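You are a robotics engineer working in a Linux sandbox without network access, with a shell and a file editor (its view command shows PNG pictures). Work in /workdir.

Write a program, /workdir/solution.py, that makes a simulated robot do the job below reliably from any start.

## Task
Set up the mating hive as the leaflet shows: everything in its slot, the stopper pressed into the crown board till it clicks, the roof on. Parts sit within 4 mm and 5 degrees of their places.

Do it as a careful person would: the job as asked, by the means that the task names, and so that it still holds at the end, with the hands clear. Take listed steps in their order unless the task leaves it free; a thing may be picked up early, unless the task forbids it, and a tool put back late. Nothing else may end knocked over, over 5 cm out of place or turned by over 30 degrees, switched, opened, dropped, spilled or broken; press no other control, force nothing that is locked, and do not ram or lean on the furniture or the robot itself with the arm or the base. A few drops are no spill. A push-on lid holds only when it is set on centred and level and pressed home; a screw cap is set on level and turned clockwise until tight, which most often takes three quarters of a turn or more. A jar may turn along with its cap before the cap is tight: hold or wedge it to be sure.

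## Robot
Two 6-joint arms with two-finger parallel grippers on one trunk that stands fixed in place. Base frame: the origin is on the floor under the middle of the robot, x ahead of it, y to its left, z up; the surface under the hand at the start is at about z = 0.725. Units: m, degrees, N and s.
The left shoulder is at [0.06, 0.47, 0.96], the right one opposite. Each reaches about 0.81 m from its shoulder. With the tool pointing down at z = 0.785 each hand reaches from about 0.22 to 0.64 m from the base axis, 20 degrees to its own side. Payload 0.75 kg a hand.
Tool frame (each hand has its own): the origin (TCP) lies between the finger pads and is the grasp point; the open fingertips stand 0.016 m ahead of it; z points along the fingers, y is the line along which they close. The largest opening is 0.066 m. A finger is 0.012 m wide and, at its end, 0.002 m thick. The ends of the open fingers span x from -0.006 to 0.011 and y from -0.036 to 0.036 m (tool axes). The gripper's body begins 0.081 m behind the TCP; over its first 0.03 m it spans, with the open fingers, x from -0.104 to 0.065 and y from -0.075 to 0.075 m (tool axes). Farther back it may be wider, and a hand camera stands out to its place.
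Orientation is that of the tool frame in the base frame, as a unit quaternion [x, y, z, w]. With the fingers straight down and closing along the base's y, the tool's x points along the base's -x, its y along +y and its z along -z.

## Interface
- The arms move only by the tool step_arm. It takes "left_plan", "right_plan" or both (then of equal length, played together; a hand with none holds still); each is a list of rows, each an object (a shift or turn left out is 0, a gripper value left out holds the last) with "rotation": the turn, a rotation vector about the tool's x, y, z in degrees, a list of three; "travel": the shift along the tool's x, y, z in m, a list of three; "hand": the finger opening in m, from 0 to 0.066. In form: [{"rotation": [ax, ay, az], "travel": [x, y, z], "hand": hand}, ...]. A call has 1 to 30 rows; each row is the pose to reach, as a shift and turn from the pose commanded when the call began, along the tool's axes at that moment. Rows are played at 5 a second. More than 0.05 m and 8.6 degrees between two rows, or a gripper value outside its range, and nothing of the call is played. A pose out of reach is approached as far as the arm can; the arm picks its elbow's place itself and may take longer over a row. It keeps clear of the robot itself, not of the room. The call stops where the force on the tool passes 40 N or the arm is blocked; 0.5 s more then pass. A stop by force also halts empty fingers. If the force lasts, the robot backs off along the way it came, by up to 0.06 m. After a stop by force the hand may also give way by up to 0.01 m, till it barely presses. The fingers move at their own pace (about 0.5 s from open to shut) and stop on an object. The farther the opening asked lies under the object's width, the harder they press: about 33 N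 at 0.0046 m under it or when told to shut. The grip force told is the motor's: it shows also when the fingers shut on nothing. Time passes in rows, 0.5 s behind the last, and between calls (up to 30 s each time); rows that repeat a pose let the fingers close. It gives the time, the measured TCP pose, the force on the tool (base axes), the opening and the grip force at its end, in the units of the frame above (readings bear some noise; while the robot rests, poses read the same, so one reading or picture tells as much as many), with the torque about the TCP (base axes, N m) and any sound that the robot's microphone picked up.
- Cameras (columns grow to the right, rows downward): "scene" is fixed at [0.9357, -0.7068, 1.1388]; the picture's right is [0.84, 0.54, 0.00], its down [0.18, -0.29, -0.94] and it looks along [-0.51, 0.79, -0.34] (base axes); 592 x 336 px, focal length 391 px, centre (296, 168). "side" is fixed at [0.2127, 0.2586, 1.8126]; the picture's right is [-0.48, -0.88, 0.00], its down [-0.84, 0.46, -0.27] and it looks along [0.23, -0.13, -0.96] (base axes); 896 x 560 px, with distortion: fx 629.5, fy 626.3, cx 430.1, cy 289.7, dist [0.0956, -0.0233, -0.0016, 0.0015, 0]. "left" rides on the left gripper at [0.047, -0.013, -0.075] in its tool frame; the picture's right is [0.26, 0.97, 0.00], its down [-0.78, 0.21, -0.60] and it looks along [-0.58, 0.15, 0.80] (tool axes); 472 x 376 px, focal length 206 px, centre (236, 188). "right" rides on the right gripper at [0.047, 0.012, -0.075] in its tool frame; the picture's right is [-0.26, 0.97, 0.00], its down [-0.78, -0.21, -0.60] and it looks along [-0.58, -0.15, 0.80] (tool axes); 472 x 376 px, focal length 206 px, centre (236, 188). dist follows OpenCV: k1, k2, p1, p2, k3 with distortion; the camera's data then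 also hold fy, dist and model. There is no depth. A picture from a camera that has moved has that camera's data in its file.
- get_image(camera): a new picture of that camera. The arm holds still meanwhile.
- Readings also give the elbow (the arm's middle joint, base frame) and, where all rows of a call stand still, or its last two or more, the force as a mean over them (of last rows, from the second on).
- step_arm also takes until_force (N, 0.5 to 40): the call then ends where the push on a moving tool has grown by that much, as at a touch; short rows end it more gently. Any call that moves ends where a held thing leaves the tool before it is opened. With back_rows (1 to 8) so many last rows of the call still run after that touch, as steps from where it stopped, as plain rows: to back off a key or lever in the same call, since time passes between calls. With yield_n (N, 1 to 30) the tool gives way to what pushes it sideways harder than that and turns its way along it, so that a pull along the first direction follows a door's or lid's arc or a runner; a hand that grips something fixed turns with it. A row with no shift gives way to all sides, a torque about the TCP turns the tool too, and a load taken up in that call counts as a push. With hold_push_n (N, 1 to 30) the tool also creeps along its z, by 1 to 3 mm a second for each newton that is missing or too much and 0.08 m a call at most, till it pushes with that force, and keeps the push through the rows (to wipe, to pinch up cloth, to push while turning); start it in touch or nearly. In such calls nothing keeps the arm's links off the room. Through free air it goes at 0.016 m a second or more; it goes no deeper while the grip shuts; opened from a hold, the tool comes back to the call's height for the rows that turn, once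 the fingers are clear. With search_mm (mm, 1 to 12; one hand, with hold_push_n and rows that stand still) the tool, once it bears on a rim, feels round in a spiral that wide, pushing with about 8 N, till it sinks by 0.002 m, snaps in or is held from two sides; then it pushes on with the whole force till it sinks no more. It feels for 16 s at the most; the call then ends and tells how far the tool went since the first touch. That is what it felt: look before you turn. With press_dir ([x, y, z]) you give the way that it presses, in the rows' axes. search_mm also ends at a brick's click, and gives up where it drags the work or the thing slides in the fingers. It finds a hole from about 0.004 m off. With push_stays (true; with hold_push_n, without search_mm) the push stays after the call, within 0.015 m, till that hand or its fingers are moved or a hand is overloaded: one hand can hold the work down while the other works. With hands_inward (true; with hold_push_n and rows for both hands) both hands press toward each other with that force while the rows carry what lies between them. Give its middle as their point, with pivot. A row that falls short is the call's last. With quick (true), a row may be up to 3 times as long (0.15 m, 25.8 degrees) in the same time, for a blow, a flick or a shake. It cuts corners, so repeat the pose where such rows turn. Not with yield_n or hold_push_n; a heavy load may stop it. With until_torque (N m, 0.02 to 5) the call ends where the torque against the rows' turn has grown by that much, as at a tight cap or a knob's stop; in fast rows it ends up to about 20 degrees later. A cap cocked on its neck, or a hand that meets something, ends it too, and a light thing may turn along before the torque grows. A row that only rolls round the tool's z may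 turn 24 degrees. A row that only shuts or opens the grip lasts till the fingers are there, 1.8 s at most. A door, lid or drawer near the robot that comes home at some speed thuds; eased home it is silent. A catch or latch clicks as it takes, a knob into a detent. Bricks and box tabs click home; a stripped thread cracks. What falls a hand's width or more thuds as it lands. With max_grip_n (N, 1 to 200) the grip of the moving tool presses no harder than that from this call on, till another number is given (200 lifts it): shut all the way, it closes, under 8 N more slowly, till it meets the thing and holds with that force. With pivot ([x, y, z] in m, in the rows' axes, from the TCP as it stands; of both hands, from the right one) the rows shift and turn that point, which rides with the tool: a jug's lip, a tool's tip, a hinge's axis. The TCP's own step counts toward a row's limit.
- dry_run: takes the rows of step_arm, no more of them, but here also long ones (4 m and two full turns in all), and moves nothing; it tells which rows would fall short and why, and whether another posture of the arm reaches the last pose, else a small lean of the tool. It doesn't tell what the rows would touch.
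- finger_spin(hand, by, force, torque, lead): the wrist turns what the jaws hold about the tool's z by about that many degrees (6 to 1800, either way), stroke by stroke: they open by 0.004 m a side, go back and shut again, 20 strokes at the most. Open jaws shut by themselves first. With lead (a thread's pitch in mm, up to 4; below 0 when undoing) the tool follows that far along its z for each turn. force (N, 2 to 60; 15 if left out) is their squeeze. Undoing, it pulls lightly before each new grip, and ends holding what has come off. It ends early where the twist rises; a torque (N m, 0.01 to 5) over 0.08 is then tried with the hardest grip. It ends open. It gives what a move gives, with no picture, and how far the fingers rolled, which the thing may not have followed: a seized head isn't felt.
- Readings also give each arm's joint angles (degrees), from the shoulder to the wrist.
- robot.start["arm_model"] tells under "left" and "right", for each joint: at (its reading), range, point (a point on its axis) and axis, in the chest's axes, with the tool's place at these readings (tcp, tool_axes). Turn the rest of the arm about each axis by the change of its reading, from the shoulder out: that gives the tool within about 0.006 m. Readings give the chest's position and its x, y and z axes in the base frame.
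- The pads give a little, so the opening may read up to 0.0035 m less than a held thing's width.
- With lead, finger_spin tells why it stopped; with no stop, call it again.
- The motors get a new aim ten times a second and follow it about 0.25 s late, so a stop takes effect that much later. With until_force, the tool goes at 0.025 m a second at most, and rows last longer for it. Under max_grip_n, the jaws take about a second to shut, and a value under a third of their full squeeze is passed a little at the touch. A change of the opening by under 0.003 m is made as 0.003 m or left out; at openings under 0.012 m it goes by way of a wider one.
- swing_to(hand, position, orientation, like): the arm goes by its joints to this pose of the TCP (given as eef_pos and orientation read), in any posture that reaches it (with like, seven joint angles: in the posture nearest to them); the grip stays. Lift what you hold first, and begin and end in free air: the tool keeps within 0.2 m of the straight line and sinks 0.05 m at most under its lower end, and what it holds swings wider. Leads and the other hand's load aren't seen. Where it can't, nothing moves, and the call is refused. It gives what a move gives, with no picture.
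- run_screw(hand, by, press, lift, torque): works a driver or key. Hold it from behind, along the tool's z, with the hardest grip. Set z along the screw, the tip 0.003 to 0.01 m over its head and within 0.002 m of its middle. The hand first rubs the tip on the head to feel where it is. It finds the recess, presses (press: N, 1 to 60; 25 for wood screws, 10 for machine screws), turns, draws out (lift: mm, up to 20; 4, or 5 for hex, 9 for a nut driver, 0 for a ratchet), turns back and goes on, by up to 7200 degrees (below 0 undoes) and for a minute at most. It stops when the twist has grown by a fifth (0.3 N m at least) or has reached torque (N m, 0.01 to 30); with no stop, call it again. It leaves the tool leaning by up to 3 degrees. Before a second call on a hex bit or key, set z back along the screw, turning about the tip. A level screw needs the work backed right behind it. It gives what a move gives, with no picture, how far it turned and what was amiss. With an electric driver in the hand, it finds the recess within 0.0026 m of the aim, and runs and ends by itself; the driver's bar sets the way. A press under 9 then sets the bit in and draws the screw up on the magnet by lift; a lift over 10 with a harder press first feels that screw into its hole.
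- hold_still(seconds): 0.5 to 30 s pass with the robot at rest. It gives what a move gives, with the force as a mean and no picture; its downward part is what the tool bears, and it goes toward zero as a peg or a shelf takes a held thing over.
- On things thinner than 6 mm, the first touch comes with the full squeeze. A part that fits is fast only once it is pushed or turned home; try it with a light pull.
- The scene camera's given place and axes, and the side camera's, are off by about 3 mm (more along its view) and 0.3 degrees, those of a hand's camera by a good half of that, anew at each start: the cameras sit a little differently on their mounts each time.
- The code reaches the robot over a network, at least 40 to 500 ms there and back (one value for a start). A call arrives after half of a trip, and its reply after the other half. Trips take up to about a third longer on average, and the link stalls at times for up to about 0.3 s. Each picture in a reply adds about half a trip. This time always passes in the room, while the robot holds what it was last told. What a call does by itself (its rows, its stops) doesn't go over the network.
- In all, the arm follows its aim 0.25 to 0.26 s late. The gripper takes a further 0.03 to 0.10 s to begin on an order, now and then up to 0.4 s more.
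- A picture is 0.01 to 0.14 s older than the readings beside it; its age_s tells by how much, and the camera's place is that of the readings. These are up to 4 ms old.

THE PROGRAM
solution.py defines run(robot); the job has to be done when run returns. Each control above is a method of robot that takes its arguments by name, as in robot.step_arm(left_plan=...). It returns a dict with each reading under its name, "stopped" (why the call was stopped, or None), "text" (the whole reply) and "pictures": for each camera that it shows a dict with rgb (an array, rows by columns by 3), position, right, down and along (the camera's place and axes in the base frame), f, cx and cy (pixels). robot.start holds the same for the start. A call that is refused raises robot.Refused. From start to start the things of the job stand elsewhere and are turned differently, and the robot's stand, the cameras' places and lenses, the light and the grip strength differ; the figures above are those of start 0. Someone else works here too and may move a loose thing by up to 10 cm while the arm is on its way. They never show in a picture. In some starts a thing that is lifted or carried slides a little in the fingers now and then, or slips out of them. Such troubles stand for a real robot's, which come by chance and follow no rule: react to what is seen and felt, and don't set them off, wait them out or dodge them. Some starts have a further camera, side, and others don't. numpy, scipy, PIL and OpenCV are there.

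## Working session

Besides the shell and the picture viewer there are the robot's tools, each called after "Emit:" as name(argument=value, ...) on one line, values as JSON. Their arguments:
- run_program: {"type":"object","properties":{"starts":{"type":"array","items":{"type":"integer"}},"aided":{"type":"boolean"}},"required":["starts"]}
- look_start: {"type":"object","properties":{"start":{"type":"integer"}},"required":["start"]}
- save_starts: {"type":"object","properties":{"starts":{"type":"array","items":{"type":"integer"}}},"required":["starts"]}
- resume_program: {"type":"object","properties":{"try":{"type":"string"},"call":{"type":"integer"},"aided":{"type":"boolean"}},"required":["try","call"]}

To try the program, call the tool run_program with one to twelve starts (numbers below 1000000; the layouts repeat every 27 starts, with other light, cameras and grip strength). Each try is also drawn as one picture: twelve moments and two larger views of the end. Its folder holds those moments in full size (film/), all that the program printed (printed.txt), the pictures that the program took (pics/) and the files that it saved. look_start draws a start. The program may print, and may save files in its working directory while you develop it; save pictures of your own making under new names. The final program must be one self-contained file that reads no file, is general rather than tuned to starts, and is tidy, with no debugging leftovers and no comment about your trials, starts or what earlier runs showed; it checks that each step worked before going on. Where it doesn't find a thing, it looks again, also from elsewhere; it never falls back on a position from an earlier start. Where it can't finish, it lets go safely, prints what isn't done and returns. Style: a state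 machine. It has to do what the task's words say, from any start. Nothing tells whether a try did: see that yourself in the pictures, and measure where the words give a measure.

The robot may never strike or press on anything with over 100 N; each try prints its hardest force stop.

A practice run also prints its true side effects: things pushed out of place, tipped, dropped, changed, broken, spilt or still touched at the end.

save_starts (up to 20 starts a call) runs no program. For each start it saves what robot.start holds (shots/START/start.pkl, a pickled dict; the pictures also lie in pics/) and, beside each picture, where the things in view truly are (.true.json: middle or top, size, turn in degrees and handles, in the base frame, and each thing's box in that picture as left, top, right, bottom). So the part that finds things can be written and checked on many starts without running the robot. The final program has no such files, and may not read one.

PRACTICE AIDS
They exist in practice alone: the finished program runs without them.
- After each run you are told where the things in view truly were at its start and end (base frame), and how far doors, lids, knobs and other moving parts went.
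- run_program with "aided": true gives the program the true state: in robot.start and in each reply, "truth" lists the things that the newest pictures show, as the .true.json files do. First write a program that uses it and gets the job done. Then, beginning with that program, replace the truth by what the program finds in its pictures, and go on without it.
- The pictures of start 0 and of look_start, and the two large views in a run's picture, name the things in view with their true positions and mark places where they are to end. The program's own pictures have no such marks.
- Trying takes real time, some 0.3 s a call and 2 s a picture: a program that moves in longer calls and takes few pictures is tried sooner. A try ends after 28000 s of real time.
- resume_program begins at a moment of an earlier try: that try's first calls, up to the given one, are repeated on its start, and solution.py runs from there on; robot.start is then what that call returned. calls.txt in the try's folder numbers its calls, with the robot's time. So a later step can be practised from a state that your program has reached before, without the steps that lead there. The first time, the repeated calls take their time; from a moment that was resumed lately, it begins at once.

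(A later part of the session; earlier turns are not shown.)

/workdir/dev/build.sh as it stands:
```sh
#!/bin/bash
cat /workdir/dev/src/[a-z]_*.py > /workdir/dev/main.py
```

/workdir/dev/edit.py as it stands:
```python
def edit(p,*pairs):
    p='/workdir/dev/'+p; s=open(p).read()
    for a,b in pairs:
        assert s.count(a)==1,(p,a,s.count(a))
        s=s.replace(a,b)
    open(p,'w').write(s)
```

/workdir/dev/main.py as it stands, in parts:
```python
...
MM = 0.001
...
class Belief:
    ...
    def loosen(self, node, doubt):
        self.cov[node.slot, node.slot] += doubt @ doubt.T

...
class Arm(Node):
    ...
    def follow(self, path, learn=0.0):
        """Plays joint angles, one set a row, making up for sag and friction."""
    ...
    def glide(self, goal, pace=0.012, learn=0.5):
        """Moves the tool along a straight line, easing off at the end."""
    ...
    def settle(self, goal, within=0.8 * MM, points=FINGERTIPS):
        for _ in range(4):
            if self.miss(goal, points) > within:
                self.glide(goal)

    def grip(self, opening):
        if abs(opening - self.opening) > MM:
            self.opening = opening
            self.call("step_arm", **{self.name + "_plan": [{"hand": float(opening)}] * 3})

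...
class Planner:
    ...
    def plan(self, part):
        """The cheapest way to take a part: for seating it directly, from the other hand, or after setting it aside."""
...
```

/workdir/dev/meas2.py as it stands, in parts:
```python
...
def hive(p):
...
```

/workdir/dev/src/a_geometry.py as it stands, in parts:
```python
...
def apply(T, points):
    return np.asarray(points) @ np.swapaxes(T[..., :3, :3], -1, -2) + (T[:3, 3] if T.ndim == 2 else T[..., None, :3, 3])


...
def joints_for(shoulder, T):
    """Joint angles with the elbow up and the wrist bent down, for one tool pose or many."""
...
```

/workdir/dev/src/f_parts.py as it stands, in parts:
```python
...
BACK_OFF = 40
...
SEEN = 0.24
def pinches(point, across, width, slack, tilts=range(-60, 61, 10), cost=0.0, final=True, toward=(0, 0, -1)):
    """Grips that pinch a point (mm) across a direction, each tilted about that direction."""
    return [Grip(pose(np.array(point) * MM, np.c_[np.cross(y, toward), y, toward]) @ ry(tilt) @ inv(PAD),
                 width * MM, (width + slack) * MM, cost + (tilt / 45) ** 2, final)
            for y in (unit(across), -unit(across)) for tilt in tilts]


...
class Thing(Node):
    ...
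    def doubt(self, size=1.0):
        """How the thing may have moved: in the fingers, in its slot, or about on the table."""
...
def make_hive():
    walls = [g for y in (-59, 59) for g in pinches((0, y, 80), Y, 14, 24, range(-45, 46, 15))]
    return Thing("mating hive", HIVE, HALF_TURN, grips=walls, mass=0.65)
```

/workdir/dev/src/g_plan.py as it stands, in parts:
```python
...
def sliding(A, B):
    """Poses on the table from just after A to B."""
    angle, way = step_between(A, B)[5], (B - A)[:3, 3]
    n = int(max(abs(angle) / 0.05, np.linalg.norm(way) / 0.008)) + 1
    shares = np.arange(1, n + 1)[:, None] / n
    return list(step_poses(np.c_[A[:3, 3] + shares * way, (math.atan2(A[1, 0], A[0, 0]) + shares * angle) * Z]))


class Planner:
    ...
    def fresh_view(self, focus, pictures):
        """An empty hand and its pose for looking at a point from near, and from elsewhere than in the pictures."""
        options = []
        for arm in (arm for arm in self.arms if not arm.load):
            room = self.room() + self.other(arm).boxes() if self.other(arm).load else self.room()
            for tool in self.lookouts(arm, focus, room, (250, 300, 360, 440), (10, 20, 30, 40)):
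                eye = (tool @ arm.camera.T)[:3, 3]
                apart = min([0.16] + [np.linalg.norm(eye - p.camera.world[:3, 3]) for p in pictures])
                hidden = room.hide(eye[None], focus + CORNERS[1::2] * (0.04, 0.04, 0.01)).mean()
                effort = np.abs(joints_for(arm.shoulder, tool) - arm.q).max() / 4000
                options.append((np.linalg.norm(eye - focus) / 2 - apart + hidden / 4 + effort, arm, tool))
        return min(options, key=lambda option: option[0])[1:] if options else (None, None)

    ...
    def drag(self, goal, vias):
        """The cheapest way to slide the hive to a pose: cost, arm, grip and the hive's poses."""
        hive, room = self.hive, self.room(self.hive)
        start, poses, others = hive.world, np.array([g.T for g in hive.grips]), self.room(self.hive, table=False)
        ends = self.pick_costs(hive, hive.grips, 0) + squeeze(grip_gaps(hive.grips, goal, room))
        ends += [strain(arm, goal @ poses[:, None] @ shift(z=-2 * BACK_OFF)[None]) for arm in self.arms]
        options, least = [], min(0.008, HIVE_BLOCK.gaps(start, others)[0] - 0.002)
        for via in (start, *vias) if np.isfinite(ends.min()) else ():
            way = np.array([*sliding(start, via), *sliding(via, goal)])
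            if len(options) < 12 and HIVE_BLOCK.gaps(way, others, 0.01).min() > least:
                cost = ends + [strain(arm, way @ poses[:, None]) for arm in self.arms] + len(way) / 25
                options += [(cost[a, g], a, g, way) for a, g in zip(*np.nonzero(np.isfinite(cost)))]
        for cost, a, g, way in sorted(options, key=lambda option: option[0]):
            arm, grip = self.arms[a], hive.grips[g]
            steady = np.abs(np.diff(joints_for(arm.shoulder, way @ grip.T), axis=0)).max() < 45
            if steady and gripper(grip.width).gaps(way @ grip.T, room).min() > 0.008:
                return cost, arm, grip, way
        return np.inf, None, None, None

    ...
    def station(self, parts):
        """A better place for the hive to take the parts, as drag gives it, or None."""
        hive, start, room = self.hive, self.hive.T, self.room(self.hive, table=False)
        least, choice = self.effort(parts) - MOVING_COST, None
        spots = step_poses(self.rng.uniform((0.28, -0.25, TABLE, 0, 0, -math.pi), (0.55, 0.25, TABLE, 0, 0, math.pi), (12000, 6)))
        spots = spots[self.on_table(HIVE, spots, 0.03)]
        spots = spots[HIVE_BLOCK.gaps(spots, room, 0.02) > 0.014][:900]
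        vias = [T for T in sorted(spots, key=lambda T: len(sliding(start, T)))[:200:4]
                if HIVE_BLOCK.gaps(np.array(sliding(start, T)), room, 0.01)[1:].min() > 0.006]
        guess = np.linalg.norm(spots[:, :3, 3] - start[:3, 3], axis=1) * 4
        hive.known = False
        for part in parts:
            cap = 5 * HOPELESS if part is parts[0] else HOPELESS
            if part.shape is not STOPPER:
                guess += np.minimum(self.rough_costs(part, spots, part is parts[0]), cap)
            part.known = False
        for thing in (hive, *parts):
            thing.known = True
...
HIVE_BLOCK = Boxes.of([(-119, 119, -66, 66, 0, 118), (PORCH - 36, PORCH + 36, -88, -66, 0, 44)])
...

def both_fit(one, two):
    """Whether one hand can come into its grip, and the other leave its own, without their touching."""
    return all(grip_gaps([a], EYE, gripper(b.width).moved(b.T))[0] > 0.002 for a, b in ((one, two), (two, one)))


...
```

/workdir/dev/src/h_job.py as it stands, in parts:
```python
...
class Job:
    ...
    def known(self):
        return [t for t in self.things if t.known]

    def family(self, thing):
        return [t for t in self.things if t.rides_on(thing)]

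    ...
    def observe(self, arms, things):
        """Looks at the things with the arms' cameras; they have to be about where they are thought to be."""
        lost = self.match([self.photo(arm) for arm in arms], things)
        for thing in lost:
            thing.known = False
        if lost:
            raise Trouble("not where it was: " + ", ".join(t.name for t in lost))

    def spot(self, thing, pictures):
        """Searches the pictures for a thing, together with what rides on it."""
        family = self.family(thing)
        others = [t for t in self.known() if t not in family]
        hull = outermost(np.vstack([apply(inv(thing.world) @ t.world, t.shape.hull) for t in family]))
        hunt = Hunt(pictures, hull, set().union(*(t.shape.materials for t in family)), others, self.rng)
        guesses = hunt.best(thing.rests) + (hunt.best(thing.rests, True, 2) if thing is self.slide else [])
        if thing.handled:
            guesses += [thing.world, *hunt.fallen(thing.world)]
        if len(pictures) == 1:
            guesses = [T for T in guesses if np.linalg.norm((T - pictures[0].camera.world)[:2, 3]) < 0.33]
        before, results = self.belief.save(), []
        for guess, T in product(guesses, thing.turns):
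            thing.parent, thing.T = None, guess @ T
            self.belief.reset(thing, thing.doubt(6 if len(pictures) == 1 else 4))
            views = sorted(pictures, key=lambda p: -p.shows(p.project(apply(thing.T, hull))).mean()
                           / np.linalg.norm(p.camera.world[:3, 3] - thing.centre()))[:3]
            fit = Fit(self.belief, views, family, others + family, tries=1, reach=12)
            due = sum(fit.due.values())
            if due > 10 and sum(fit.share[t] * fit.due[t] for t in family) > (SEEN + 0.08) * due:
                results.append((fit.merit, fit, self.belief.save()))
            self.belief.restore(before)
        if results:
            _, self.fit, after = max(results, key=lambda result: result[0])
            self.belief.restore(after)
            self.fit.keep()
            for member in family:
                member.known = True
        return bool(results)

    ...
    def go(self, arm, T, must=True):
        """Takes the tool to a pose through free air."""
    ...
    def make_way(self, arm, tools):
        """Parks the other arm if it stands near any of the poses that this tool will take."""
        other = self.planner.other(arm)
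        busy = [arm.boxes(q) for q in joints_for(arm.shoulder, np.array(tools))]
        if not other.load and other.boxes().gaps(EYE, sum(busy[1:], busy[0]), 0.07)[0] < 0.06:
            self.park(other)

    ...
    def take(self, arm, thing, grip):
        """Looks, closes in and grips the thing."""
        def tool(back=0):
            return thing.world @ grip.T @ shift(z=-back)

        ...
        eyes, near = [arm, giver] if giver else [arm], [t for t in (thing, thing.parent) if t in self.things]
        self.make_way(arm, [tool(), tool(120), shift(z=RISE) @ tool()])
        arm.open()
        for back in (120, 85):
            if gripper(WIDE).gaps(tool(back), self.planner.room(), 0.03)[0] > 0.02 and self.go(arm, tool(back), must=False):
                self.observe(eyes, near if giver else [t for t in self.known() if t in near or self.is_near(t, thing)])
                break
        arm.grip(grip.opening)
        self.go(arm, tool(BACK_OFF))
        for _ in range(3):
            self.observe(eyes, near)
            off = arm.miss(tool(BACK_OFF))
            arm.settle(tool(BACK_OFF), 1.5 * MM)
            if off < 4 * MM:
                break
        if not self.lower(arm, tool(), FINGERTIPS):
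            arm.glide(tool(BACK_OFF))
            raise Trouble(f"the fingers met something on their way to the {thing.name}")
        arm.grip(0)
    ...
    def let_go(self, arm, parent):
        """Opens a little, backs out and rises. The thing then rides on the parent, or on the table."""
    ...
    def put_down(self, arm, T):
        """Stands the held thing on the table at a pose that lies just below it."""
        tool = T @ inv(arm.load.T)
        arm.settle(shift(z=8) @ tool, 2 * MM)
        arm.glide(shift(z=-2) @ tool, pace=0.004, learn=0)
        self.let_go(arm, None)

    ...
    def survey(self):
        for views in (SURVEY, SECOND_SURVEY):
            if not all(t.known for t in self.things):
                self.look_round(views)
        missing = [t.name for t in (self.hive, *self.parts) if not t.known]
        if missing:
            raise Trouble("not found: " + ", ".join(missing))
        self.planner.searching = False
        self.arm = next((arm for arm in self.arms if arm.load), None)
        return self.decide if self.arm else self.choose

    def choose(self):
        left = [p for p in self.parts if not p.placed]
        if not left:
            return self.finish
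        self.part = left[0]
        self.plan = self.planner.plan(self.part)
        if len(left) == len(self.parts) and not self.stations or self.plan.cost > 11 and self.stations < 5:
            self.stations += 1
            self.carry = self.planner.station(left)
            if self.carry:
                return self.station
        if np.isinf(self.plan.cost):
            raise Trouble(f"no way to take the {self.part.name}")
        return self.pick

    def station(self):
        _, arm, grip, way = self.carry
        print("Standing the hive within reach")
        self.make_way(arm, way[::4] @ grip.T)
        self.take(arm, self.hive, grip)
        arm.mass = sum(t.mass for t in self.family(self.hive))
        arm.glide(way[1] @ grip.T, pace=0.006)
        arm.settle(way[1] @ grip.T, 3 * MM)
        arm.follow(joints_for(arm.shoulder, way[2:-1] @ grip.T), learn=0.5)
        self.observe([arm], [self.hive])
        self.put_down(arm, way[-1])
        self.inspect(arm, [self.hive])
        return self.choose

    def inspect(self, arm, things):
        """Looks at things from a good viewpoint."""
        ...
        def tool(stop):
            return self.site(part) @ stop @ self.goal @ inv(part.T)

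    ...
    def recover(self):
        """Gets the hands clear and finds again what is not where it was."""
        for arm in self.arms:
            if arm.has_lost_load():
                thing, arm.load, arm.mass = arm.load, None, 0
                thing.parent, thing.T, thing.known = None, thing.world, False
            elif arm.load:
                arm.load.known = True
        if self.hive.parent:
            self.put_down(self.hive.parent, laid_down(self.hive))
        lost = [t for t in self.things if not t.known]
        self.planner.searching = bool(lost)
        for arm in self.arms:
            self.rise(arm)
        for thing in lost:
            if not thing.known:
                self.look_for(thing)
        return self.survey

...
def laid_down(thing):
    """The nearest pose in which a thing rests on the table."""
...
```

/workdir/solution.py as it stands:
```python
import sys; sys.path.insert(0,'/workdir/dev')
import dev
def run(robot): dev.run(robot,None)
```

```bash
cd /workdir/dev; cat dev.py stub.sh pr.sh world.py p3.py edit.py; cat calls.py; ls ../runs
```

```text
"""Development harness: logs, overlays, replay."""
import os
os.environ.setdefault('OMP_NUM_THREADS','1'); os.environ.setdefault('OPENBLAS_NUM_THREADS','1')
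import sys, time, pickle, traceback, glob, re
sys.path.insert(0,'/workdir/dev')
import main
from main import *
from world import true_pose, NAMES
np.set_printoptions(precision=2,suppress=True,linewidth=200)
class Logged:
    def __init__(s,r):
        s.t0=time.time(); s.r=r; s.start=r.start; s.Refused=r.Refused; s.n=0; s.clock=0; s.truth={}; s.f=open('log.pkl','wb'); s.put('start',{},r.start)
    def put(s,name,a,rep):
        pickle.dump((name,a,rep),s.f); s.f.flush()
        if isinstance(rep,dict):
            s.clock=rep.get('clock',s.clock)
            if rep.get('truth'): s.truth=rep['truth']
    def __getattr__(s,name):
        def f(**a):
            try: rep=getattr(s.r,name)(**a)
            except s.Refused as e: s.put(name,a,str(e)); raise
            s.n+=1; s.put(name,a,rep)
            if time.time()-s.t0>1500: raise TimeoutError('dev limit')
            if name!='get_image':
                extra=[l for l in rep['text'].split('\n') if l.strip() and not l.startswith(('clock','left_','right_','chest','left joints allow','right joints allow','stops so far'))]
                if extra: print('   [%d] %s'%(s.n,' | '.join(extra)[:400]))
            return rep
        return f
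def read_log(run):
    f=open(f'/workdir/runs/{run}/log.pkl','rb'); out=[]
    while True:
        try: out.append(pickle.load(f))
        except EOFError: return out
def read_first(run): return pickle.load(open(f'/workdir/runs/{run}/log.pkl','rb'))[2]
class Replay:
    class Refused(Exception): pass
    def __init__(s,run): s.L=read_log(run); s.start=s.L[0][2]; s.i=0; s.n=0; s.clock=0; s.truth={}
    def __getattr__(s,name):
        def f(**a):
            s.i+=1
            if s.i>=len(s.L): raise SystemExit('end of log')
            n,b,rep=s.L[s.i]
            if n!=name or set(a)!=set(b) and name!='get_image' or a.get('camera')!=b.get('camera'): raise SystemExit(f'diverged at {s.i}: {name} {list(a)} vs {n} {list(b)}')
            if isinstance(rep,str): raise s.Refused(rep)
            s.n+=1; s.clock=rep.get('clock',s.clock)
            if rep.get('truth'): s.truth=rep['truth']
            return rep
        return f
def overlay(job,pictures,things,tag,k=2):
    ims=[]; dots=[]
    for p in pictures[:4]:
        im=cv2.resize(p.rgb,None,fx=k,fy=k,interpolation=cv2.INTER_CUBIC)
        for t in things:
            o=Outline(p,t,list(dict.fromkeys(job.known()+[t])),900)
            if not len(o.points): continue
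            score,at=o.profile(3.5,0.5); v=(score*np.exp(-0.5*at**2)).max(1)
            for u,x in zip((p.project(apply(t.world,o.points))+.5)*k-.5,v): im[int(round(u[1])),int(round(u[0]))]=(0,255,0) if x>.45 else (0,0,255) if x>.15 else (255,0,255)
        ims.append(im)
    os.makedirs('ov',exist_ok=True); cv2.imwrite(f'ov/{job.robot.n:04d}_{tag}.jpg',np.hstack(ims)[...,::-1],[1,92,cv2.IMWRITE_JPEG_SAMPLING_FACTOR,cv2.IMWRITE_JPEG_SAMPLING_FACTOR_444])
def short(t): return t.name.replace('comb frame ','fr').split()[-1][:6]
def vs_truth(job,things):
    out=[]
    for t in things:
        c=[u for u in job.robot.truth or () if t.name.startswith(u['name'])]
        if c and t.name!='leaflet':
            u=min(c,key=lambda u:np.linalg.norm(u['centre']-t.centre())); T=t.world
            out.append('%s%s y%+.0f t%.0f/%.0f'%(short(t),((t.centre()-u['centre'])*1000).round(0),(math.degrees(math.atan2(T[1,0],T[0,0]))-u['yaw']+90)%180-90,math.degrees(math.acos(min(1,T[2,2]))),u['tilt']))
    return ' '.join(out)
class Dev(Job):
    def say(s,*a): print('%4d %5.0fs'%(s.robot.n,s.robot.clock),*a,flush=True)
    depth=0
    def match(s,pictures,things):
        if not s.depth: s.snap(pictures,things)
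        t0=time.process_time(); s.depth+=1; lost=super().match(pictures,things); s.depth-=1
        if s.depth: return lost
        f=s.fit; txt=' '.join('%s %.2f/%.0f'%(short(t),f.share[t],f.due[t]) for t in f.things if f.due[t]>1)
        held=[t for t in things if t in s.parts and (isinstance(t.parent,Arm) or t.parent is s.hive) and s.hive in things and t is s.part]
        for t in held:
            g=min(t.goals,key=lambda g:angle_between(g,inv(s.hive.world)@t.world)); e=step_between(g,inv(s.hive.world)@t.world)
            txt+=' | off %s %s'%((g[:3,:3]@e[:3]*1000).round(1),np.degrees(g[:3,:3]@e[3:]).round(1))
        s.say('match',''.join(p.camera.arm.name[0] for p in pictures),txt,'LOST '+str([t.name for t in lost]) if lost else '','%.1fs'%(time.process_time()-t0),vs_truth(s,things[:2]))
        overlay(s,pictures,things,'m'); return lost
    def spot(s,thing,pictures):
        t0=time.process_time(); ok=super().spot(thing,pictures)
        if ok or len(pictures)>1: s.say('spot',thing.name,len(pictures),ok,'%.2f/%.0f'%(s.fit.share[thing],s.fit.due[thing]) if ok else '',thing.centre().round(3),'%.1fs'%(time.process_time()-t0),vs_truth(s,[thing]) if ok else '')
        if ok: overlay(s,list({p:0 for p,t in s.fit.pairs}),s.family(thing),'s'+short(thing))
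        return ok
    def lower(s,arm,T,points,*a):
        ok=super().lower(arm,T,points,*a)
        s.say('   lower',ok,((arm.T-T)[:3,3]*1000).round(1),'miss %.1f'%(arm.miss(T,points)*1000),'F',arm.force); return ok
    def take(s,arm,thing,grip):
        T=thing.world@grip.T
        s.say('take',arm.name,thing.name,'tilt %.0f'%math.degrees(math.acos(np.clip(-T[2,2],-1,1))),'q',joints_for(arm.shoulder,T).round(0),'w %.1f'%(grip.width*1000)); super().take(arm,thing,grip); s.say('   width %.1f'%(arm.width*1000))
    def choose(s):
        if not getattr(s,'told',0): s.told=1; s.say('ALL',vs_truth(s,s.known()),[a.error for a in s.arms])
        s.dump(); return super().choose()
    def photo(s,arm):
        p=super().photo(arm); p.n=s.robot.n; return p
    def snap(s,pictures,things):
        with open('snaps.pkl','ab') as f: pickle.dump(dict(s.data(),n=s.robot.n,pics=[p.n for p in pictures],things=[s.things.index(t) for t in things],part=s.part and s.things.index(s.part)),f)
    def dump(s): os.makedirs('st',exist_ok=True); pickle.dump(s.data(),open(f'st/{s.robot.n:04d}.pkl','wb'))
    def data(s):
        idx=lambda n:None if n is None else s.belief.nodes.index(n)
        d={'nodes':[(idx(n.parent),n.state(),{k:getattr(n,k) for k in ('known','handled','placed','bias','way','aim','aim_is_exact','opening','read','width') if hasattr(n,k)}) for n in s.belief.nodes],'cov':s.belief.cov,'stations':s.stations}
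        return d
    def load(s,path):
        d=pickle.load(open(path,'rb')) if isinstance(path,str) else path; N=s.belief.nodes
        for n,(p,st,more) in zip(N,d['nodes']):
            n.parent=None if p is None else N[p]; n.__dict__.update(more); n.nudge(st,np.zeros(6))
        s.belief.cov=d['cov']; s.stations=d['stations']
def run(robot,resume=None):
    t0=time.time()
    if resume:
        class R:
            start=dict(robot.start,**{k:v for k,v in read_first(resume[0]).items() if k not in('truth',)})
            def __getattr__(s,n): return getattr(robot,n)
        r=Logged(R()); job=Dev(r); job.load(f'/workdir/runs/{resume[0]}/st/{resume[1]:04d}.pkl'); r.n=resume[1]
    else: r=Logged(robot); job=Dev(r)
    try: job.run()
    except Exception: traceback.print_exc(file=sys.stdout)
    job.say('END placed',[short(p) for p in job.parts if p.placed],'troubles',job.troubles,'real %.0fs'%(time.time()-t0))
def full(run): return os.path.basename(glob.glob(f'/workdir/runs/{run}*')[0])
def resumed(run):
    m=re.search(r"\('(\w+)',(\d+)\)",open(f'/workdir/runs/{run}/solution.py').read()); return m and (m[1],int(m[2]))
if __name__=='__main__':
    os.system('rm -rf /tmp/rp'); os.makedirs('/tmp/rp'); os.chdir('/tmp/rp'); name=full(sys.argv[1]); r=Replay(name); job=Dev(r); R=resumed(name)
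    if R: job.load(f'/workdir/runs/{R[0]}/st/{R[1]:04d}.pkl'); r.n=R[1]
    job.run()
#!/bin/bash
# stub.sh [run call]
if [ -n "$1" ]; then R="('$(basename /workdir/runs/$1*)',$2)"; else R=None; fi
echo "import sys; sys.path.insert(0,'/workdir/dev')
import dev
def run(robot): dev.run(robot,$R)" > /workdir/solution.py
#!/bin/bash
# pr.sh RUNPREFIX [from to] : the printed log, tidied
sed -E 's/stops so far: [0-9]+(, the hardest at [0-9]+ N)?( \| )?//' /workdir/runs/$1*/printed.txt | grep -v -E '^ +\[[0-9]+\] *$' | awk -v a=${2:-0} -v b=${3:-99999} '{ if (match($0,/^ *[0-9]+ +[0-9]+s/)) n=$1; if (n+0>=a && n+0<=b) print }' | cut -c1-${4:-200}
import sys; sys.path.insert(0,'/workdir/dev')
from main import *
from common import truth, start, save, sheet
import time
np.set_printoptions(precision=2,suppress=True,linewidth=200)
NAMES={'mating hive':HIVE,'fondant feeder':FEEDER,'comb frame':FRAME,'queen excluder':EXCLUDER,'crown board':CROWN,'hive roof':ROOF,'stopper':STOPPER,'slide holder':HOLDER,'frame holder':RACK,'entrance slide':SLIDE,'leaflet':LEAFLET}
def true_pose(t):
    R=rz(t['yaw'])
    if t['name']=='entrance slide':
        if abs(t['tilt']-64)<2: return pose([*t['centre'][:2],TABLE])@R@shift(0,22,0)@rx(64)
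        return pose(t['centre'])@R@rx(t['tilt'])@shift(0,7.3,-28)
    if t['name']=='leaflet': return pose([*t['centre'][:2],TABLE])@R@shift(0,-96,0)@rx(-28)
    T=pose([*t['centre'][:2],t['foot_top_z'][0]])@R
    return T@shift(0,11,0) if t['name']=='mating hive' else T
class FakeRobot:
    def __init__(s,k): s.start=start(k)
def layout(k):
    tr={}
    for kk in (k+27,k):
        if kk<40:
            for t in truth(kk):
                if t['name'] in NAMES and not any(np.linalg.norm(np.subtract(t['centre'],u['centre']))<.015 for u in tr.get(t['name'],[])): tr.setdefault(t['name'],[]).append(t)
    return tr
def true_world(k):
    B=Belief(); r=FakeRobot(k); arms=[Arm(s,r,B,None) for s in('left','right')]
    hive=make_hive(); parts=make_parts(); things=[hive,*parts,Thing('frame holder',RACK),Thing('slide holder',HOLDER),Thing('leaflet',LEAFLET)]
    tr=layout(k)
    for t in things:
        n=t.name if not t.name.startswith('comb') else 'comb frame'
        if tr.get(n): t.T=true_pose(tr[n].pop(0)); t.known=True
    P=Planner(arms,hive,things,np.random.default_rng(0)); P.ground=np.vstack([apply(t.world,t.shape.hull)[:,:2] for t in things if t.known]); return P,parts
def topmap(P,extra=(),k=430):
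    im=np.full((int(.75*k),int(1.3*k),3),60,np.uint8)
    def px(p): return np.stack([(.65-p[...,1])*k,(.85-p[...,0])*k],-1).astype(np.int32)
    col={'mating':(230,200,60),'entran':(255,60,60),'queen ':(60,200,90),'fondan':(240,240,240),'comb f':(250,230,180),'crown ':(200,160,110),'stoppe':(255,160,60),'hive r':(60,150,160),'frame ':(130,90,60),'slide ':(170,120,80),'leafle':(200,200,200)}
    for t in sorted([t for t in P.things if t.known],key=lambda t:t.centre()[2]):
        for c in t.boxes().corners(): cv2.fillConvexPoly(im,cv2.convexHull(px(c)),col[t.name[:6]])
    for B in extra:
        for c in B.corners(): cv2.polylines(im,[cv2.convexHull(px(c))],True,(255,0,255),1)
    for a in P.arms: cv2.circle(im,tuple(map(int,px(a.shoulder))),int(.58*k),(100,100,255),1)
    return im
from world import *
ims=[]
for k in map(int,sys.argv[1:]):
    P,parts=true_world(k); parts=[p for p in parts if p.known]; t0=time.time(); e0=P.effort(parts)
    c=P.station(parts); t1=time.time()-t0; extra=[]
    if c: extra=[HIVE_BLOCK.moved(P.hive.T)]; P.hive.T=c[3][-1]
    ims.append(topmap(P,extra,300)); cv2.putText(ims[-1],str(k),(5,20),0,.7,(255,255,255),2)
    out=[]
    for p in parts:
        pl=P.plan(p); out.append('%4.1f%s'%(pl.cost,pl.arm.name[0])); p.known=False
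    print('%2d %5.1f'%(k,e0),'carry %4.1f %s h%3.0f'%(c[0],c[1].name[0],(c[3][1][2,3]-TABLE)*1000) if c else 'stay             ',P.hive.T[:2,3],' '.join(out),'%.1fs'%t1,flush=True)
save('a%s.png'%sys.argv[1],sheet(ims,4))
def edit(p,*pairs):
    p='/workdir/dev/'+p; s=open(p).read()
    for a,b in pairs:
        assert s.count(a)==1,(p,a,s.count(a))
        s=s.replace(a,b)
    open(p,'w').write(s)
# calls.py RUN n0 n1 [names]
from dev import *
def stream(run):
    f=open(f'/workdir/runs/{full(run)}/log.pkl','rb')
    while True:
        try: yield pickle.load(f)
        except EOFError: return
if __name__=='__main__':
    R=resumed(full(sys.argv[1])); n=(R[1] if R else 0)-1; n0,n1=map(int,sys.argv[2:4]); names=sys.argv[4:]
    for name,a,r in stream(sys.argv[1]):
        if isinstance(r,str): print('   refused',r); continue
        n+=1
        if n>n1: break
        if n<n0: continue
        tr=[(u['name'][:8],u['centre'],u['yaw'],u['tilt']) for u in r.get('truth') or () if any(x in u['name'] for x in names)]
        if name=='get_image': print(n,'pic',a['camera'],tr); continue
        side='left' if 'left_plan' in a or a.get('hand')=='left' else 'right'; plan=a.get(side+'_plan',[{}])
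        print(n,'%.1f'%r['clock'],name[:5],side[0],len(plan),(np.array(plan[-1].get('travel',[0,0,0]))*1000).round(0),np.round(plan[-1].get('rotation',[0,0,0]),0),plan[-1].get('hand',''),'->',r[side+'_eef_pos'],'F',r[side+'_ft_force'],'w',r[side+'_width'],r[side+'_grasp_force'],tr,(r['stopped'] or '')[:60])
003_start0
004_start6
004_start8
005_start20
006_start25
007_start3
008_start19
009_start19
010_start19
010_start9
011_start19
012_start19
013_start7
014_start7
015_start7
016_start7
017_start7
018_start7
019_start7
020_start7
021_start7
022_start7
023_start20
023_start6
023_start8
```

```bash
cd /workdir/dev; ./build.sh; sed -i "s/'carry %4.1f %s h%3.0f'%(c\[0\],c\[1\].name\[0\],(c\[3\]\[1\]\[2,3\]-TABLE)\*1000)/'drag %4.1f %s n%3d'%(c[0],c[1].name[0],len(c[3]))/" p3.py; (python3 p3.py $(seq 0 13) > /tmp/p3a.txt 2>&1 &); python3 p3.py $(seq 14 26) > /tmp/p3b.txt 2>&1; sleep 20; cat /tmp/p3a.txt /tmp/p3b.txt
```

```text
 0  75.2 drag  1.1 l n 28 [0.41 0.11]  7.8r  1.6r  0.2l  2.4r  1.1r  1.0r  2.4r  0.0l  0.5r  0.0l 6.6s
Traceback (most recent call last):
  File "/workdir/dev/p3.py", line 5, in <module>
    c=P.station(parts); t1=time.time()-t0; extra=[]
  File "/workdir/dev/main.py", line 1459, in station
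    if HIVE_BLOCK.gaps(np.array(sliding(start, T)), room, 0.01)[1:].min() > 0.006]
       ~~~~~~~~~~~~~~~~~~~~~~~~~~~~~~~~~~~~~~~~~~~~~~~~~~~~~~~~~~~~~~~~^^
ValueError: zero-size array to reduction operation minimum which has no identity
14  24.6 drag  0.8 r n 13 [ 0.4 -0. ]  7.8r  0.0r  0.0r  0.1r  0.1r  0.2r  1.5r  1.0l  0.1r  0.0l 6.5s
15  24.3 drag  0.4 l n 10 [ 0.39 -0.  ]  6.1r  0.0r  0.0r  0.1r  0.0r  0.1r  1.5r  0.0l  0.0r  0.0l 3.8s
16  80.0 drag  0.2 l n  5 [0.44 0.16]  6.1r 14.0r  0.0l  3.7l 14.0r 14.0r 15.0r  0.0l  1.5r  0.1l 32.7s
17   8.8 stay              [ 0.37 -0.05]  6.1r  0.0r  0.0r  0.0r  0.0r  0.1r  1.5r  0.2l  0.2r  0.8l 2.7s
18  39.3 drag  0.4 l n 11 [0.32 0.02]  6.4r  0.0r  0.0r  0.1r  0.0r  0.1r  1.5r  0.0l  0.1r  0.0l 6.0s
Traceback (most recent call last):
  File "/workdir/dev/p3.py", line 5, in <module>
    c=P.station(parts); t1=time.time()-t0; extra=[]
  File "/workdir/dev/main.py", line 1459, in station
    if HIVE_BLOCK.gaps(np.array(sliding(start, T)), room, 0.01)[1:].min() > 0.006]
       ~~~~~~~~~~~~~~~~~~~~~~~~~~~~~~~~~~~~~~~~~~~~~~~~~~~~~~~~~~~~~~~~^^
ValueError: zero-size array to reduction operation minimum which has no identity
```

```bash
cd /workdir/dev; python3 - <<'E'
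from edit import edit
edit('src/g_plan.py',("""        vias = [T for T in sorted(spots, key=lambda T: len(sliding(start, T)))[:200:4]
                if HIVE_BLOCK.gaps(np.array(sliding(start, T)), room, 0.01)[1:].min() > 0.006]
""","""        vias = [T for T in sorted(spots, key=lambda T: len(sliding(start, T)))[:200:4] if is_free(sliding(start, T), room)]
"""),
("""        options, least = [], min(0.008, HIVE_BLOCK.gaps(start, others)[0] - 0.002)
""","""        options = []
"""),
("""            if len(options) < 12 and HIVE_BLOCK.gaps(way, others, 0.01).min() > least:""","""            if len(options) < 12 and is_free(way, others):"""),
("""def both_fit(one, two):""",'''def is_free(way, room):
    """Whether the hive keeps clear along a way, or at least comes no nearer to things than it is."""
    gaps = HIVE_BLOCK.gaps(np.array(way), room, 0.01)
    return gaps.min() > min(0.008, max(gaps[0] - 0.001, 0.002))


def both_fit(one, two):'''))
E
./build.sh; (python3 p3.py $(seq 0 13) > /tmp/p3a.txt 2>&1 &); python3 p3.py $(seq 14 26) > /tmp/p3b.txt 2>&1; sleep 45; cat /tmp/p3a.txt /tmp/p3b.txt
```

```text
 0  75.2 drag  1.1 l n 28 [0.41 0.11]  7.8r  1.6r  0.2l  2.4r  1.1r  1.0r  2.4r  0.0l  0.5r  0.0l 6.0s
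 1  40.6 drag  0.5 r n  8 [ 0.49 -0.02] 29.8r  0.4r  1.8l  0.2r  0.5r  0.2r  1.3r  0.0l  0.1r  0.4l 4.1s
 2  66.7 stay              [0.47 0.13]  6.8r 14.0r  0.2l  1.7l 14.0r 14.0r 15.0r  0.0l  1.8r  0.1l 27.1s
 3  34.7 drag  0.5 l n 13 [0.39 0.1 ]  7.0r  0.5r  0.2l  0.6r  0.4r  0.6r  2.8r  0.0l  0.4r  0.0l 7.2s
 4  86.5 drag  0.5 l n 13 [ 0.33 -0.01]  infl  0.0r  0.0r  0.0r  0.0r  0.0r  1.0r  0.0l  0.0r  0.0l 5.1s
 5 114.5 drag  1.0 l n 22 [0.45 0.03]  infl  0.4r 14.0r  0.5r  0.5r  0.3r  1.5r  0.0l  0.4r  0.0l 8.5s
 6  37.7 drag  1.4 l n 35 [0.3  0.02]  6.6r  0.1r  1.0r  0.0r  0.0r  0.0r  1.0r  0.0l  0.0r  0.0l 8.5s
 7   9.1 stay              [0.4  0.01]  6.2r  0.0r  0.0r  0.2r  0.1r  0.3r  2.1r  0.0l  0.1r  0.0l 3.4s
 8  39.4 drag  0.5 l n 12 [0.32 0.09]  6.1r  0.2r  0.0l  0.2r  0.2r  0.3r  2.1r  0.0l  0.1r  0.3l 6.8s
 9  82.5 drag  0.4 l n  9 [0.5  0.07]  8.9l  2.0r  4.5l  2.3r  1.6r  4.7r 15.0r  0.0l  1.0r  0.1l 16.3s
10  65.0 drag  1.3 l n 32 [0.37 0.09] 11.2r  0.2r  1.0l  0.4r  0.5r  0.7r  4.2r  0.0l  0.4r  0.0l 6.2s
11 117.2 drag  2.4 l n 58 [0.37 0.  ] 31.6r  0.6r  0.9r  0.0r  0.2r  0.0r  1.0r  0.0l  0.0r  0.0l 11.6s
12  96.2 drag  0.7 l n 18 [0.43 0.06]  6.9r  0.4r 14.0r  0.5r  0.5r  0.6r  2.1r  0.0l  0.4r  0.0l 16.1s
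13  67.9 drag  1.3 l n 32 [0.31 0.01] 12.3r  0.0r  0.0r  0.0r  0.0r  0.1r  1.3r  0.0l  0.1r  0.0l 10.0s
14  24.6 drag  0.8 r n 13 [ 0.4 -0. ]  7.8r  0.0r  0.0r  0.1r  0.1r  0.2r  1.5r  1.0l  0.1r  0.0l 6.3s
15  24.3 drag  0.4 l n 10 [ 0.39 -0.  ]  6.1r  0.0r  0.0r  0.1r  0.0r  0.1r  1.5r  0.0l  0.0r  0.0l 3.4s
16  80.0 drag  0.2 l n  5 [0.44 0.16]  6.1r 14.0r  0.0l  3.7l 14.0r 14.0r 15.0r  0.0l  1.5r  0.1l 31.6s
17   8.8 stay              [ 0.37 -0.05]  6.1r  0.0r  0.0r  0.0r  0.0r  0.1r  1.5r  0.2l  0.2r  0.8l 2.5s
18  39.3 drag  0.4 l n 11 [0.32 0.02]  6.4r  0.0r  0.0r  0.1r  0.0r  0.1r  1.5r  0.0l  0.1r  0.0l 5.5s
19  30.0 drag  2.2 l n 53 [ 0.34 -0.02]  6.2r  0.0r  0.0r  0.0r  0.0r  0.0r  1.0r  0.0l  0.0r  0.0l 9.5s
20  56.4 drag  1.7 l n 43 [0.34 0.05]  6.2r  0.1r  0.0l  0.1r  0.1r  0.2r  1.5r  0.0l  0.1r  0.0l 11.7s
21  88.5 drag  1.2 l n 30 [0.35 0.01]  8.3r  0.0r  0.2r  0.1r  0.1r  0.0r  1.0r  0.0l  0.0r  0.0l 9.0s
22 102.2 drag  2.1 l n 49 [0.43 0.03]  6.6r  0.2r  1.0r  0.5r  0.2r  0.5r  3.9r  0.0l  0.1r  0.0l 7.4s
23  23.2 drag  0.6 r n 16 [ 0.39 -0.01]  7.0r  0.0r  0.0r  0.1r  0.0r  0.1r  1.5r  0.0l  0.0r  0.0l 7.7s
24  31.0 drag  2.1 l n 50 [ 0.34 -0.02]  6.2r  0.0r  0.0r  0.0r  0.0r  0.0r  1.0r  0.0l  0.0r  0.0l 8.1s
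25  11.0 stay              [0.4  0.01]  6.4r  0.0r  0.5r  0.2r  0.1r  0.5r  3.2r  0.0l  0.1r  0.0l 2.0s
26  46.7 drag  1.2 r n 31 [ 0.5  -0.04]  7.0r  0.1r  0.0r  0.5r  0.2r  1.2r 28.0r  0.4l  0.1r  1.2l 6.4s
```

```bash
cd /workdir/dev; sed -i 's/ims.append(topmap(P,extra,300))/ims.append(topmap(P,extra,380))/; s/sheet(ims,4)/sheet(ims,3)/' p3.py; python3 p3.py 2 4 5 9 12 16 26 1 11; ls ../v/a2.png
```

```text
 2  66.7 stay              [0.47 0.13]  6.8r 14.0r  0.2l  1.7l 14.0r 14.0r 15.0r  0.0l  1.8r  0.1l 26.8s
 4  86.5 drag  0.5 l n 13 [ 0.33 -0.01]  infl  0.0r  0.0r  0.0r  0.0r  0.0r  1.0r  0.0l  0.0r  0.0l 5.3s
 5 114.5 drag  1.0 l n 22 [0.45 0.03]  infl  0.4r 14.0r  0.5r  0.5r  0.3r  1.5r  0.0l  0.4r  0.0l 7.7s
 9  82.5 drag  0.4 l n  9 [0.5  0.07]  8.9l  2.0r  4.5l  2.3r  1.6r  4.7r 15.0r  0.0l  1.0r  0.1l 15.1s
12  96.2 drag  0.7 l n 18 [0.43 0.06]  6.9r  0.4r 14.0r  0.5r  0.5r  0.6r  2.1r  0.0l  0.4r  0.0l 14.9s
16  80.0 drag  0.2 l n  5 [0.44 0.16]  6.1r 14.0r  0.0l  3.7l 14.0r 14.0r 15.0r  0.0l  1.5r  0.1l 30.5s
26  46.7 drag  1.2 r n 31 [ 0.5  -0.04]  7.0r  0.1r  0.0r  0.5r  0.2r  1.2r 28.0r  0.4l  0.1r  1.2l 5.9s
 1  40.6 drag  0.5 r n  8 [ 0.49 -0.02] 29.8r  0.4r  1.8l  0.2r  0.5r  0.2r  1.3r  0.0l  0.1r  0.4l 4.1s
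11 117.2 drag  2.4 l n 58 [0.37 0.  ] 31.6r  0.6r  0.9r  0.0r  0.2r  0.0r  1.0r  0.0l  0.0r  0.0l 10.7s
../v/a2.png
```

View /workdir/v/a2.png

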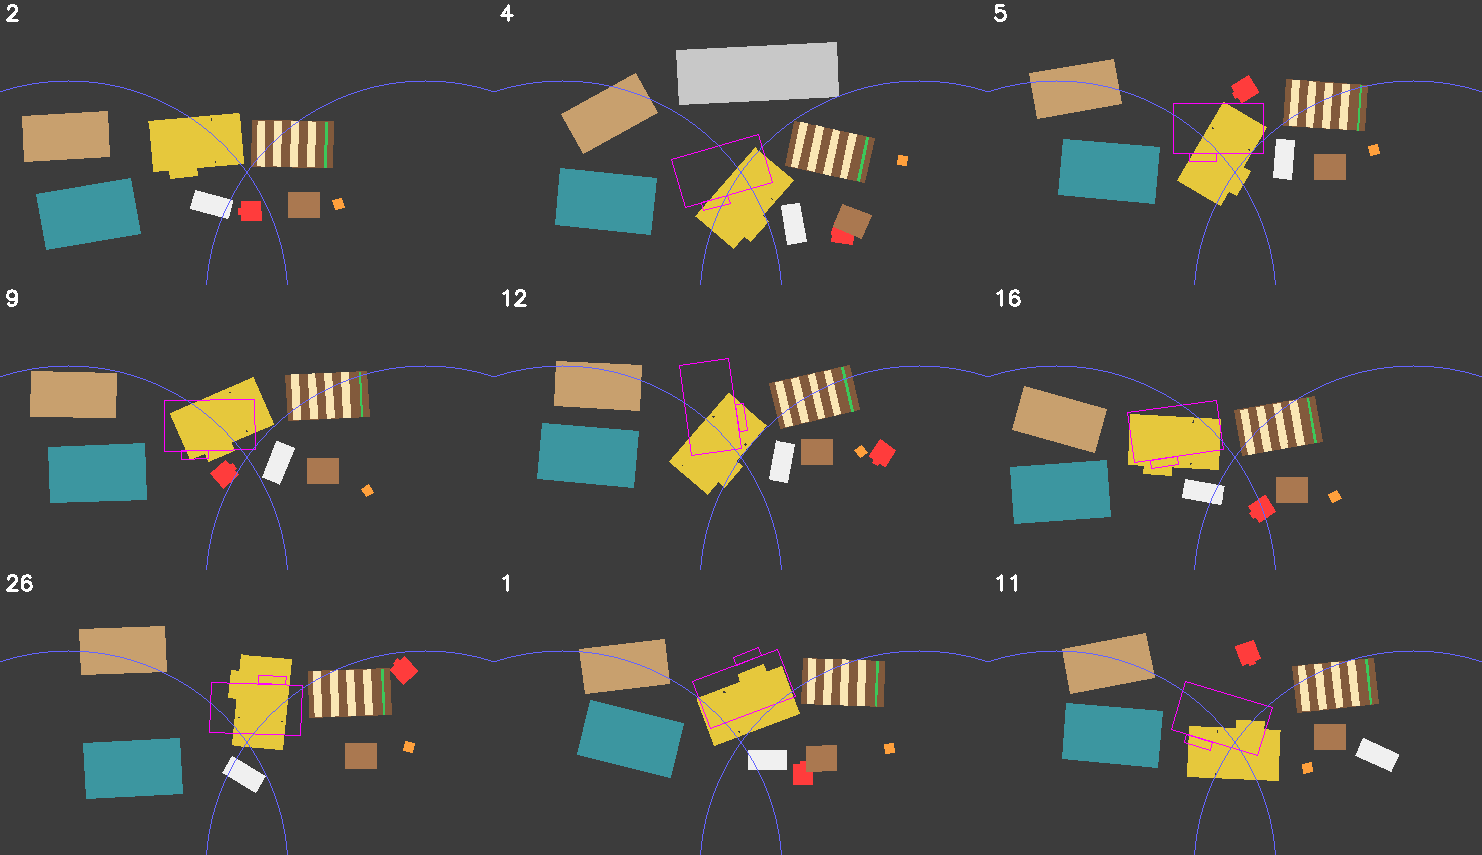

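```bash
cd /workdir/dev; python3 - <<'E'
from edit import edit
edit('src/h_job.py',
("""        if len(left) == len(self.parts) and not self.stations or self.plan.cost > 11 and self.stations < 5:
            self.stations += 1
            self.carry = self.planner.station(left)
            if self.carry:
                return self.station
""","""        if not self.stations or self.plan.cost > 11 and self.stations < 8:
            self.stations += 1
            self.drag = self.planner.station(left)
            if self.drag:
                return self.station
"""),
("""        _, arm, grip, way = self.carry
        print("Standing the hive within reach")
        self.make_way(arm, way[::4] @ grip.T)
        self.take(arm, self.hive, grip)
        arm.mass = sum(t.mass for t in self.family(self.hive))
        arm.glide(way[1] @ grip.T, pace=0.006)
        arm.settle(way[1] @ grip.T, 3 * MM)
        arm.follow(joints_for(arm.shoulder, way[2:-1] @ grip.T), learn=0.5)
        self.observe([arm], [self.hive])
        self.put_down(arm, way[-1])
        self.inspect(arm, [self.hive])
        return self.choose
""","""        \"\"\"Slides the hive by a wall to where the arms reach its slots.\"\"\"
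        (_, arm, grip, way), hive = self.drag, self.hive
        print("Sliding the hive within reach")
        self.make_way(arm, way[::4] @ grip.T)
        self.take(arm, hive, grip)
        for stretch in np.array_split(way, math.ceil(len(way) / 12)):
            arm.follow(joints_for(arm.shoulder, stretch @ grip.T))
            self.belief.loosen(hive, hive.doubt(2))
            self.observe([arm], [hive])
        self.let_go(arm, None)
        self.inspect(arm, [hive])
        return self.choose
"""),
("""        self.go(arm, tool(BACK_OFF))
        for _ in range(3):
""","""        if not self.go(arm, tool(BACK_OFF), must=False):
            self.go(arm, tool(2 * BACK_OFF))
        for _ in range(3):
"""),
("""        self.planner.searching = False
""","""        self.planner.searching = False
        if self.planner.ground is None:
            self.planner.ground = np.vstack([apply(t.world, t.shape.hull)[:, :2] for t in self.known()])
"""),
("""            self.put_down(self.hive.parent, laid_down(self.hive))
""","""            self.let_go(self.hive.parent, None)
"""),
("""            if due > 10 and sum(fit.share[t] * fit.due[t] for t in family) > (SEEN + 0.08) * due:
""","""            least_due, least_share = (60, 0.5) if len(pictures) == 1 else (10, 0.38)
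            if due > least_due and sum(fit.share[t] * fit.due[t] for t in family) > least_share * due:
"""))
edit('src/f_parts.py',("""pinches((0, y, 80), Y, 14, 24, range(-45, 46, 15))]""","""pinches((0, y, 80), Y, 14, 24, range(-45, 46, 15), final=False)]"""),
("grips=walls, mass=0.65)","grips=walls, mass=0.25)"))
E
./build.sh; ./stub.sh 023_start6 20; ls ../runs/023_start6/st | head
```

```text
0020.pkl
0024.pkl
0044.pkl
0068.pkl
0089.pkl
0094.pkl
0116.pkl
0135.pkl
0155.pkl
0176.pkl
```

Emit:
resume_program(try="023_start6", call=20, aided=true)

```text
start 6: the program ran to its end; ended at 300 s after 130 calls; force stops 0; side effects: none; picture: runs/024_start6/film.png
truly, at the start (base frame, m): mating hive middle [0.354, 0.055, 0.784], turned 28.0 degrees; fondant feeder middle [0.248, -0.155, 0.773], turned -87.0 degrees; comb frame middle [0.477, -0.127, 0.781], turned -93.0 degrees; comb frame middle [0.475, -0.171, 0.781], turned -93.0 degrees; comb frame middle [0.473, -0.215, 0.781], turned -93.0 degrees; comb frame middle [0.471, -0.259, 0.781], turned -93.0 degrees; queen excluder middle [0.469, -0.299, 0.786], turned -93.0 degrees; entrance slide middle [0.268, -0.355, 0.73], turned 151.0 degrees; crown board middle [0.524, 0.316, 0.736], turned -90.0 degrees; hive roof middle [0.308, 0.359, 0.758], turned -80.0 degrees; stopper middle [0.524, -0.397, 0.736], turned 123.0 degrees; slide holder middle [0.31, -0.25, 0.741], turned 0.0 degrees; frame holder middle [0.473, -0.21, 0.738], turned -93.0 degrees
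truly, at the end (base frame, m): mating hive middle [0.328, 0.016, 0.784], turned 132.0 degrees; fondant feeder middle [0.248, -0.155, 0.773], turned -87.0 degrees; comb frame middle [0.477, -0.127, 0.781], turned -93.0 degrees; comb frame middle [0.475, -0.171, 0.781], turned -93.0 degrees; comb frame middle [0.473, -0.215, 0.781], turned -93.0 degrees; comb frame middle [0.471, -0.259, 0.781], turned -93.0 degrees; queen excluder middle [0.289, 0.044, 0.786], turned -48.0 degrees; entrance slide middle [0.404, 0.032, 0.765], turned 132.0 degrees; crown board middle [0.524, 0.316, 0.736], turned -90.0 degrees; hive roof middle [0.308, 0.359, 0.758], turned -80.0 degrees; stopper middle [0.524, -0.397, 0.736], turned 123.0 degrees; slide holder middle [0.31, -0.25, 0.741], turned 0.0 degrees; frame holder middle [0.473, -0.21, 0.738], turned -93.0 degrees; leaflet middle [0.724, 0.049, 0.858], turned -93.0 degrees
0.4] miss 0.6 F [-1.4  0.2  1.1]
 100   217s match l slide 0.49/115 hive 0.47/196 | off [-0.1 -0.4  0.5] [ 0.1  0.4 -0.1]  0.2s slide[12.  3. -1.] y-0 t0/0 hive[12.  2.  0.] y+1 t0/0
 106   226s match l slide 0.30/140 hive 0.49/334 | off [ 0.1  0.4 -0.3] [ 0.3 -0.1 -0.1]  0.2s slide[11.  3. -0.] y+1 t0/0 hive[13.  3.  0.] y+1 t0/0
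Taking the queen excluder
 106   226s take right queen excluder tilt 10 q [  26.   26.  100.  -10.   46. -145.] w 4.0
 109   234s match r holder 0.51/111 holder 0.82/125 stoppe 0.50/38 exclud 0.59/80 fr1 0.80/179 fr2 0.79/167 fr3 0.58/178 fr4 0.68/115  0.6s holder[12. -0.  0.] y+1 t0/0 holder[11.  0.  0.] y+0 t0/0
 112   239s match r exclud 0.52/147 holder 0.50/120  0.2s exclud[12.  1.  1.] y+0 t2/2 holder[11. -0.  0.] y+1 t0/0
 114   243s    lower True [-0.8 -0.3 -1.6] miss 1.2 F [ 1.3 -0.2  2.2]
 115   244s    width 2.9
 118   248s match r exclud 0.50/71  0.0s exclud[13.  1. -2.] y+1 t2/2
 123   266s match rl exclud 0.50/192 hive 0.57/1049 | off [  0.5  -5.  129. ] [-0.8 -0.3  0.3]  0.5s exclud[8. 0. 0.] y-0 t1/1 hive[9. 1. 0.] y+0 t0/0
 125   270s    lower True [0.4 0.8 0.5] miss 1.2 F [-0.6  0.4  1.4]
 127   270s match rl exclud 0.52/173 hive 0.58/1018 | off [  0.4  -0.7 109.4] [ 0.1 -0.   0.5]  0.4s exclud[ 9. -0.  0.] y-0 t0/0 hive[9. 0. 0.] y+0 t0/0
 131   277s    lower True [0.1 0.2 0.2] miss 0.4 F [0.3 0.4 1. ]
 133   277s match rl exclud 0.48/168 hive 0.65/967 | off [ -0.   -0.  102.6] [0.1 0.  0.2]  0.4s exclud[9. 0. 1.] y-0 t0/0 hive[9. 0. 0.] y+0 t0/0
 134   280s    lower True [ 0.3  0.2 -0.5] miss 0.6 F [-0.3  0.6  1.1]
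 136   280s match rl exclud 0.48/160 hive 0.66/927 | off [ 0.4 -0.3 96.1] [-0.  -0.1 -0.2]  0.4s exclud[8. 0. 0.] y+0 t0/0 hive[9. 0. 0.] y+0 t0/0
 141   290s    lower True [0.3 0.2 0.1] miss 0.7 F [0.2 0.1 5.3]
 143   290s match rl exclud 0.40/72 hive 0.63/630 | off [0.9 1.3 0.6] [ 1.2 -0.1 -0.1]  0.3s exclud[7. 0. 1.] y+0 t1/0 hive[8. 0. 0.] y+0 t0/0
 150   300s match rl exclud 0.40/159 hive 0.58/997 | off [ 0.5 -0.8 -0.1] [ 0.3  0.  -0.2]  0.4s exclud[ 9. -0. -0.] y+0 t0/0 hive[8. 0. 0.] y+0 t0/0
Trouble: no way to take the fondant feeder
Trouble: no way to take the fondant feeder
Trouble: no way to take the fondant feeder
Trouble: no way to take the fondant feeder
Trouble: no way to take the fondant feeder
Trouble: no way to take the fondant feeder
Trouble: no way to take the fondant feeder
Trouble: no way to take the fondant feeder
 150   300s END placed ['slide', 'exclud'] troubles 8 real 158s
```

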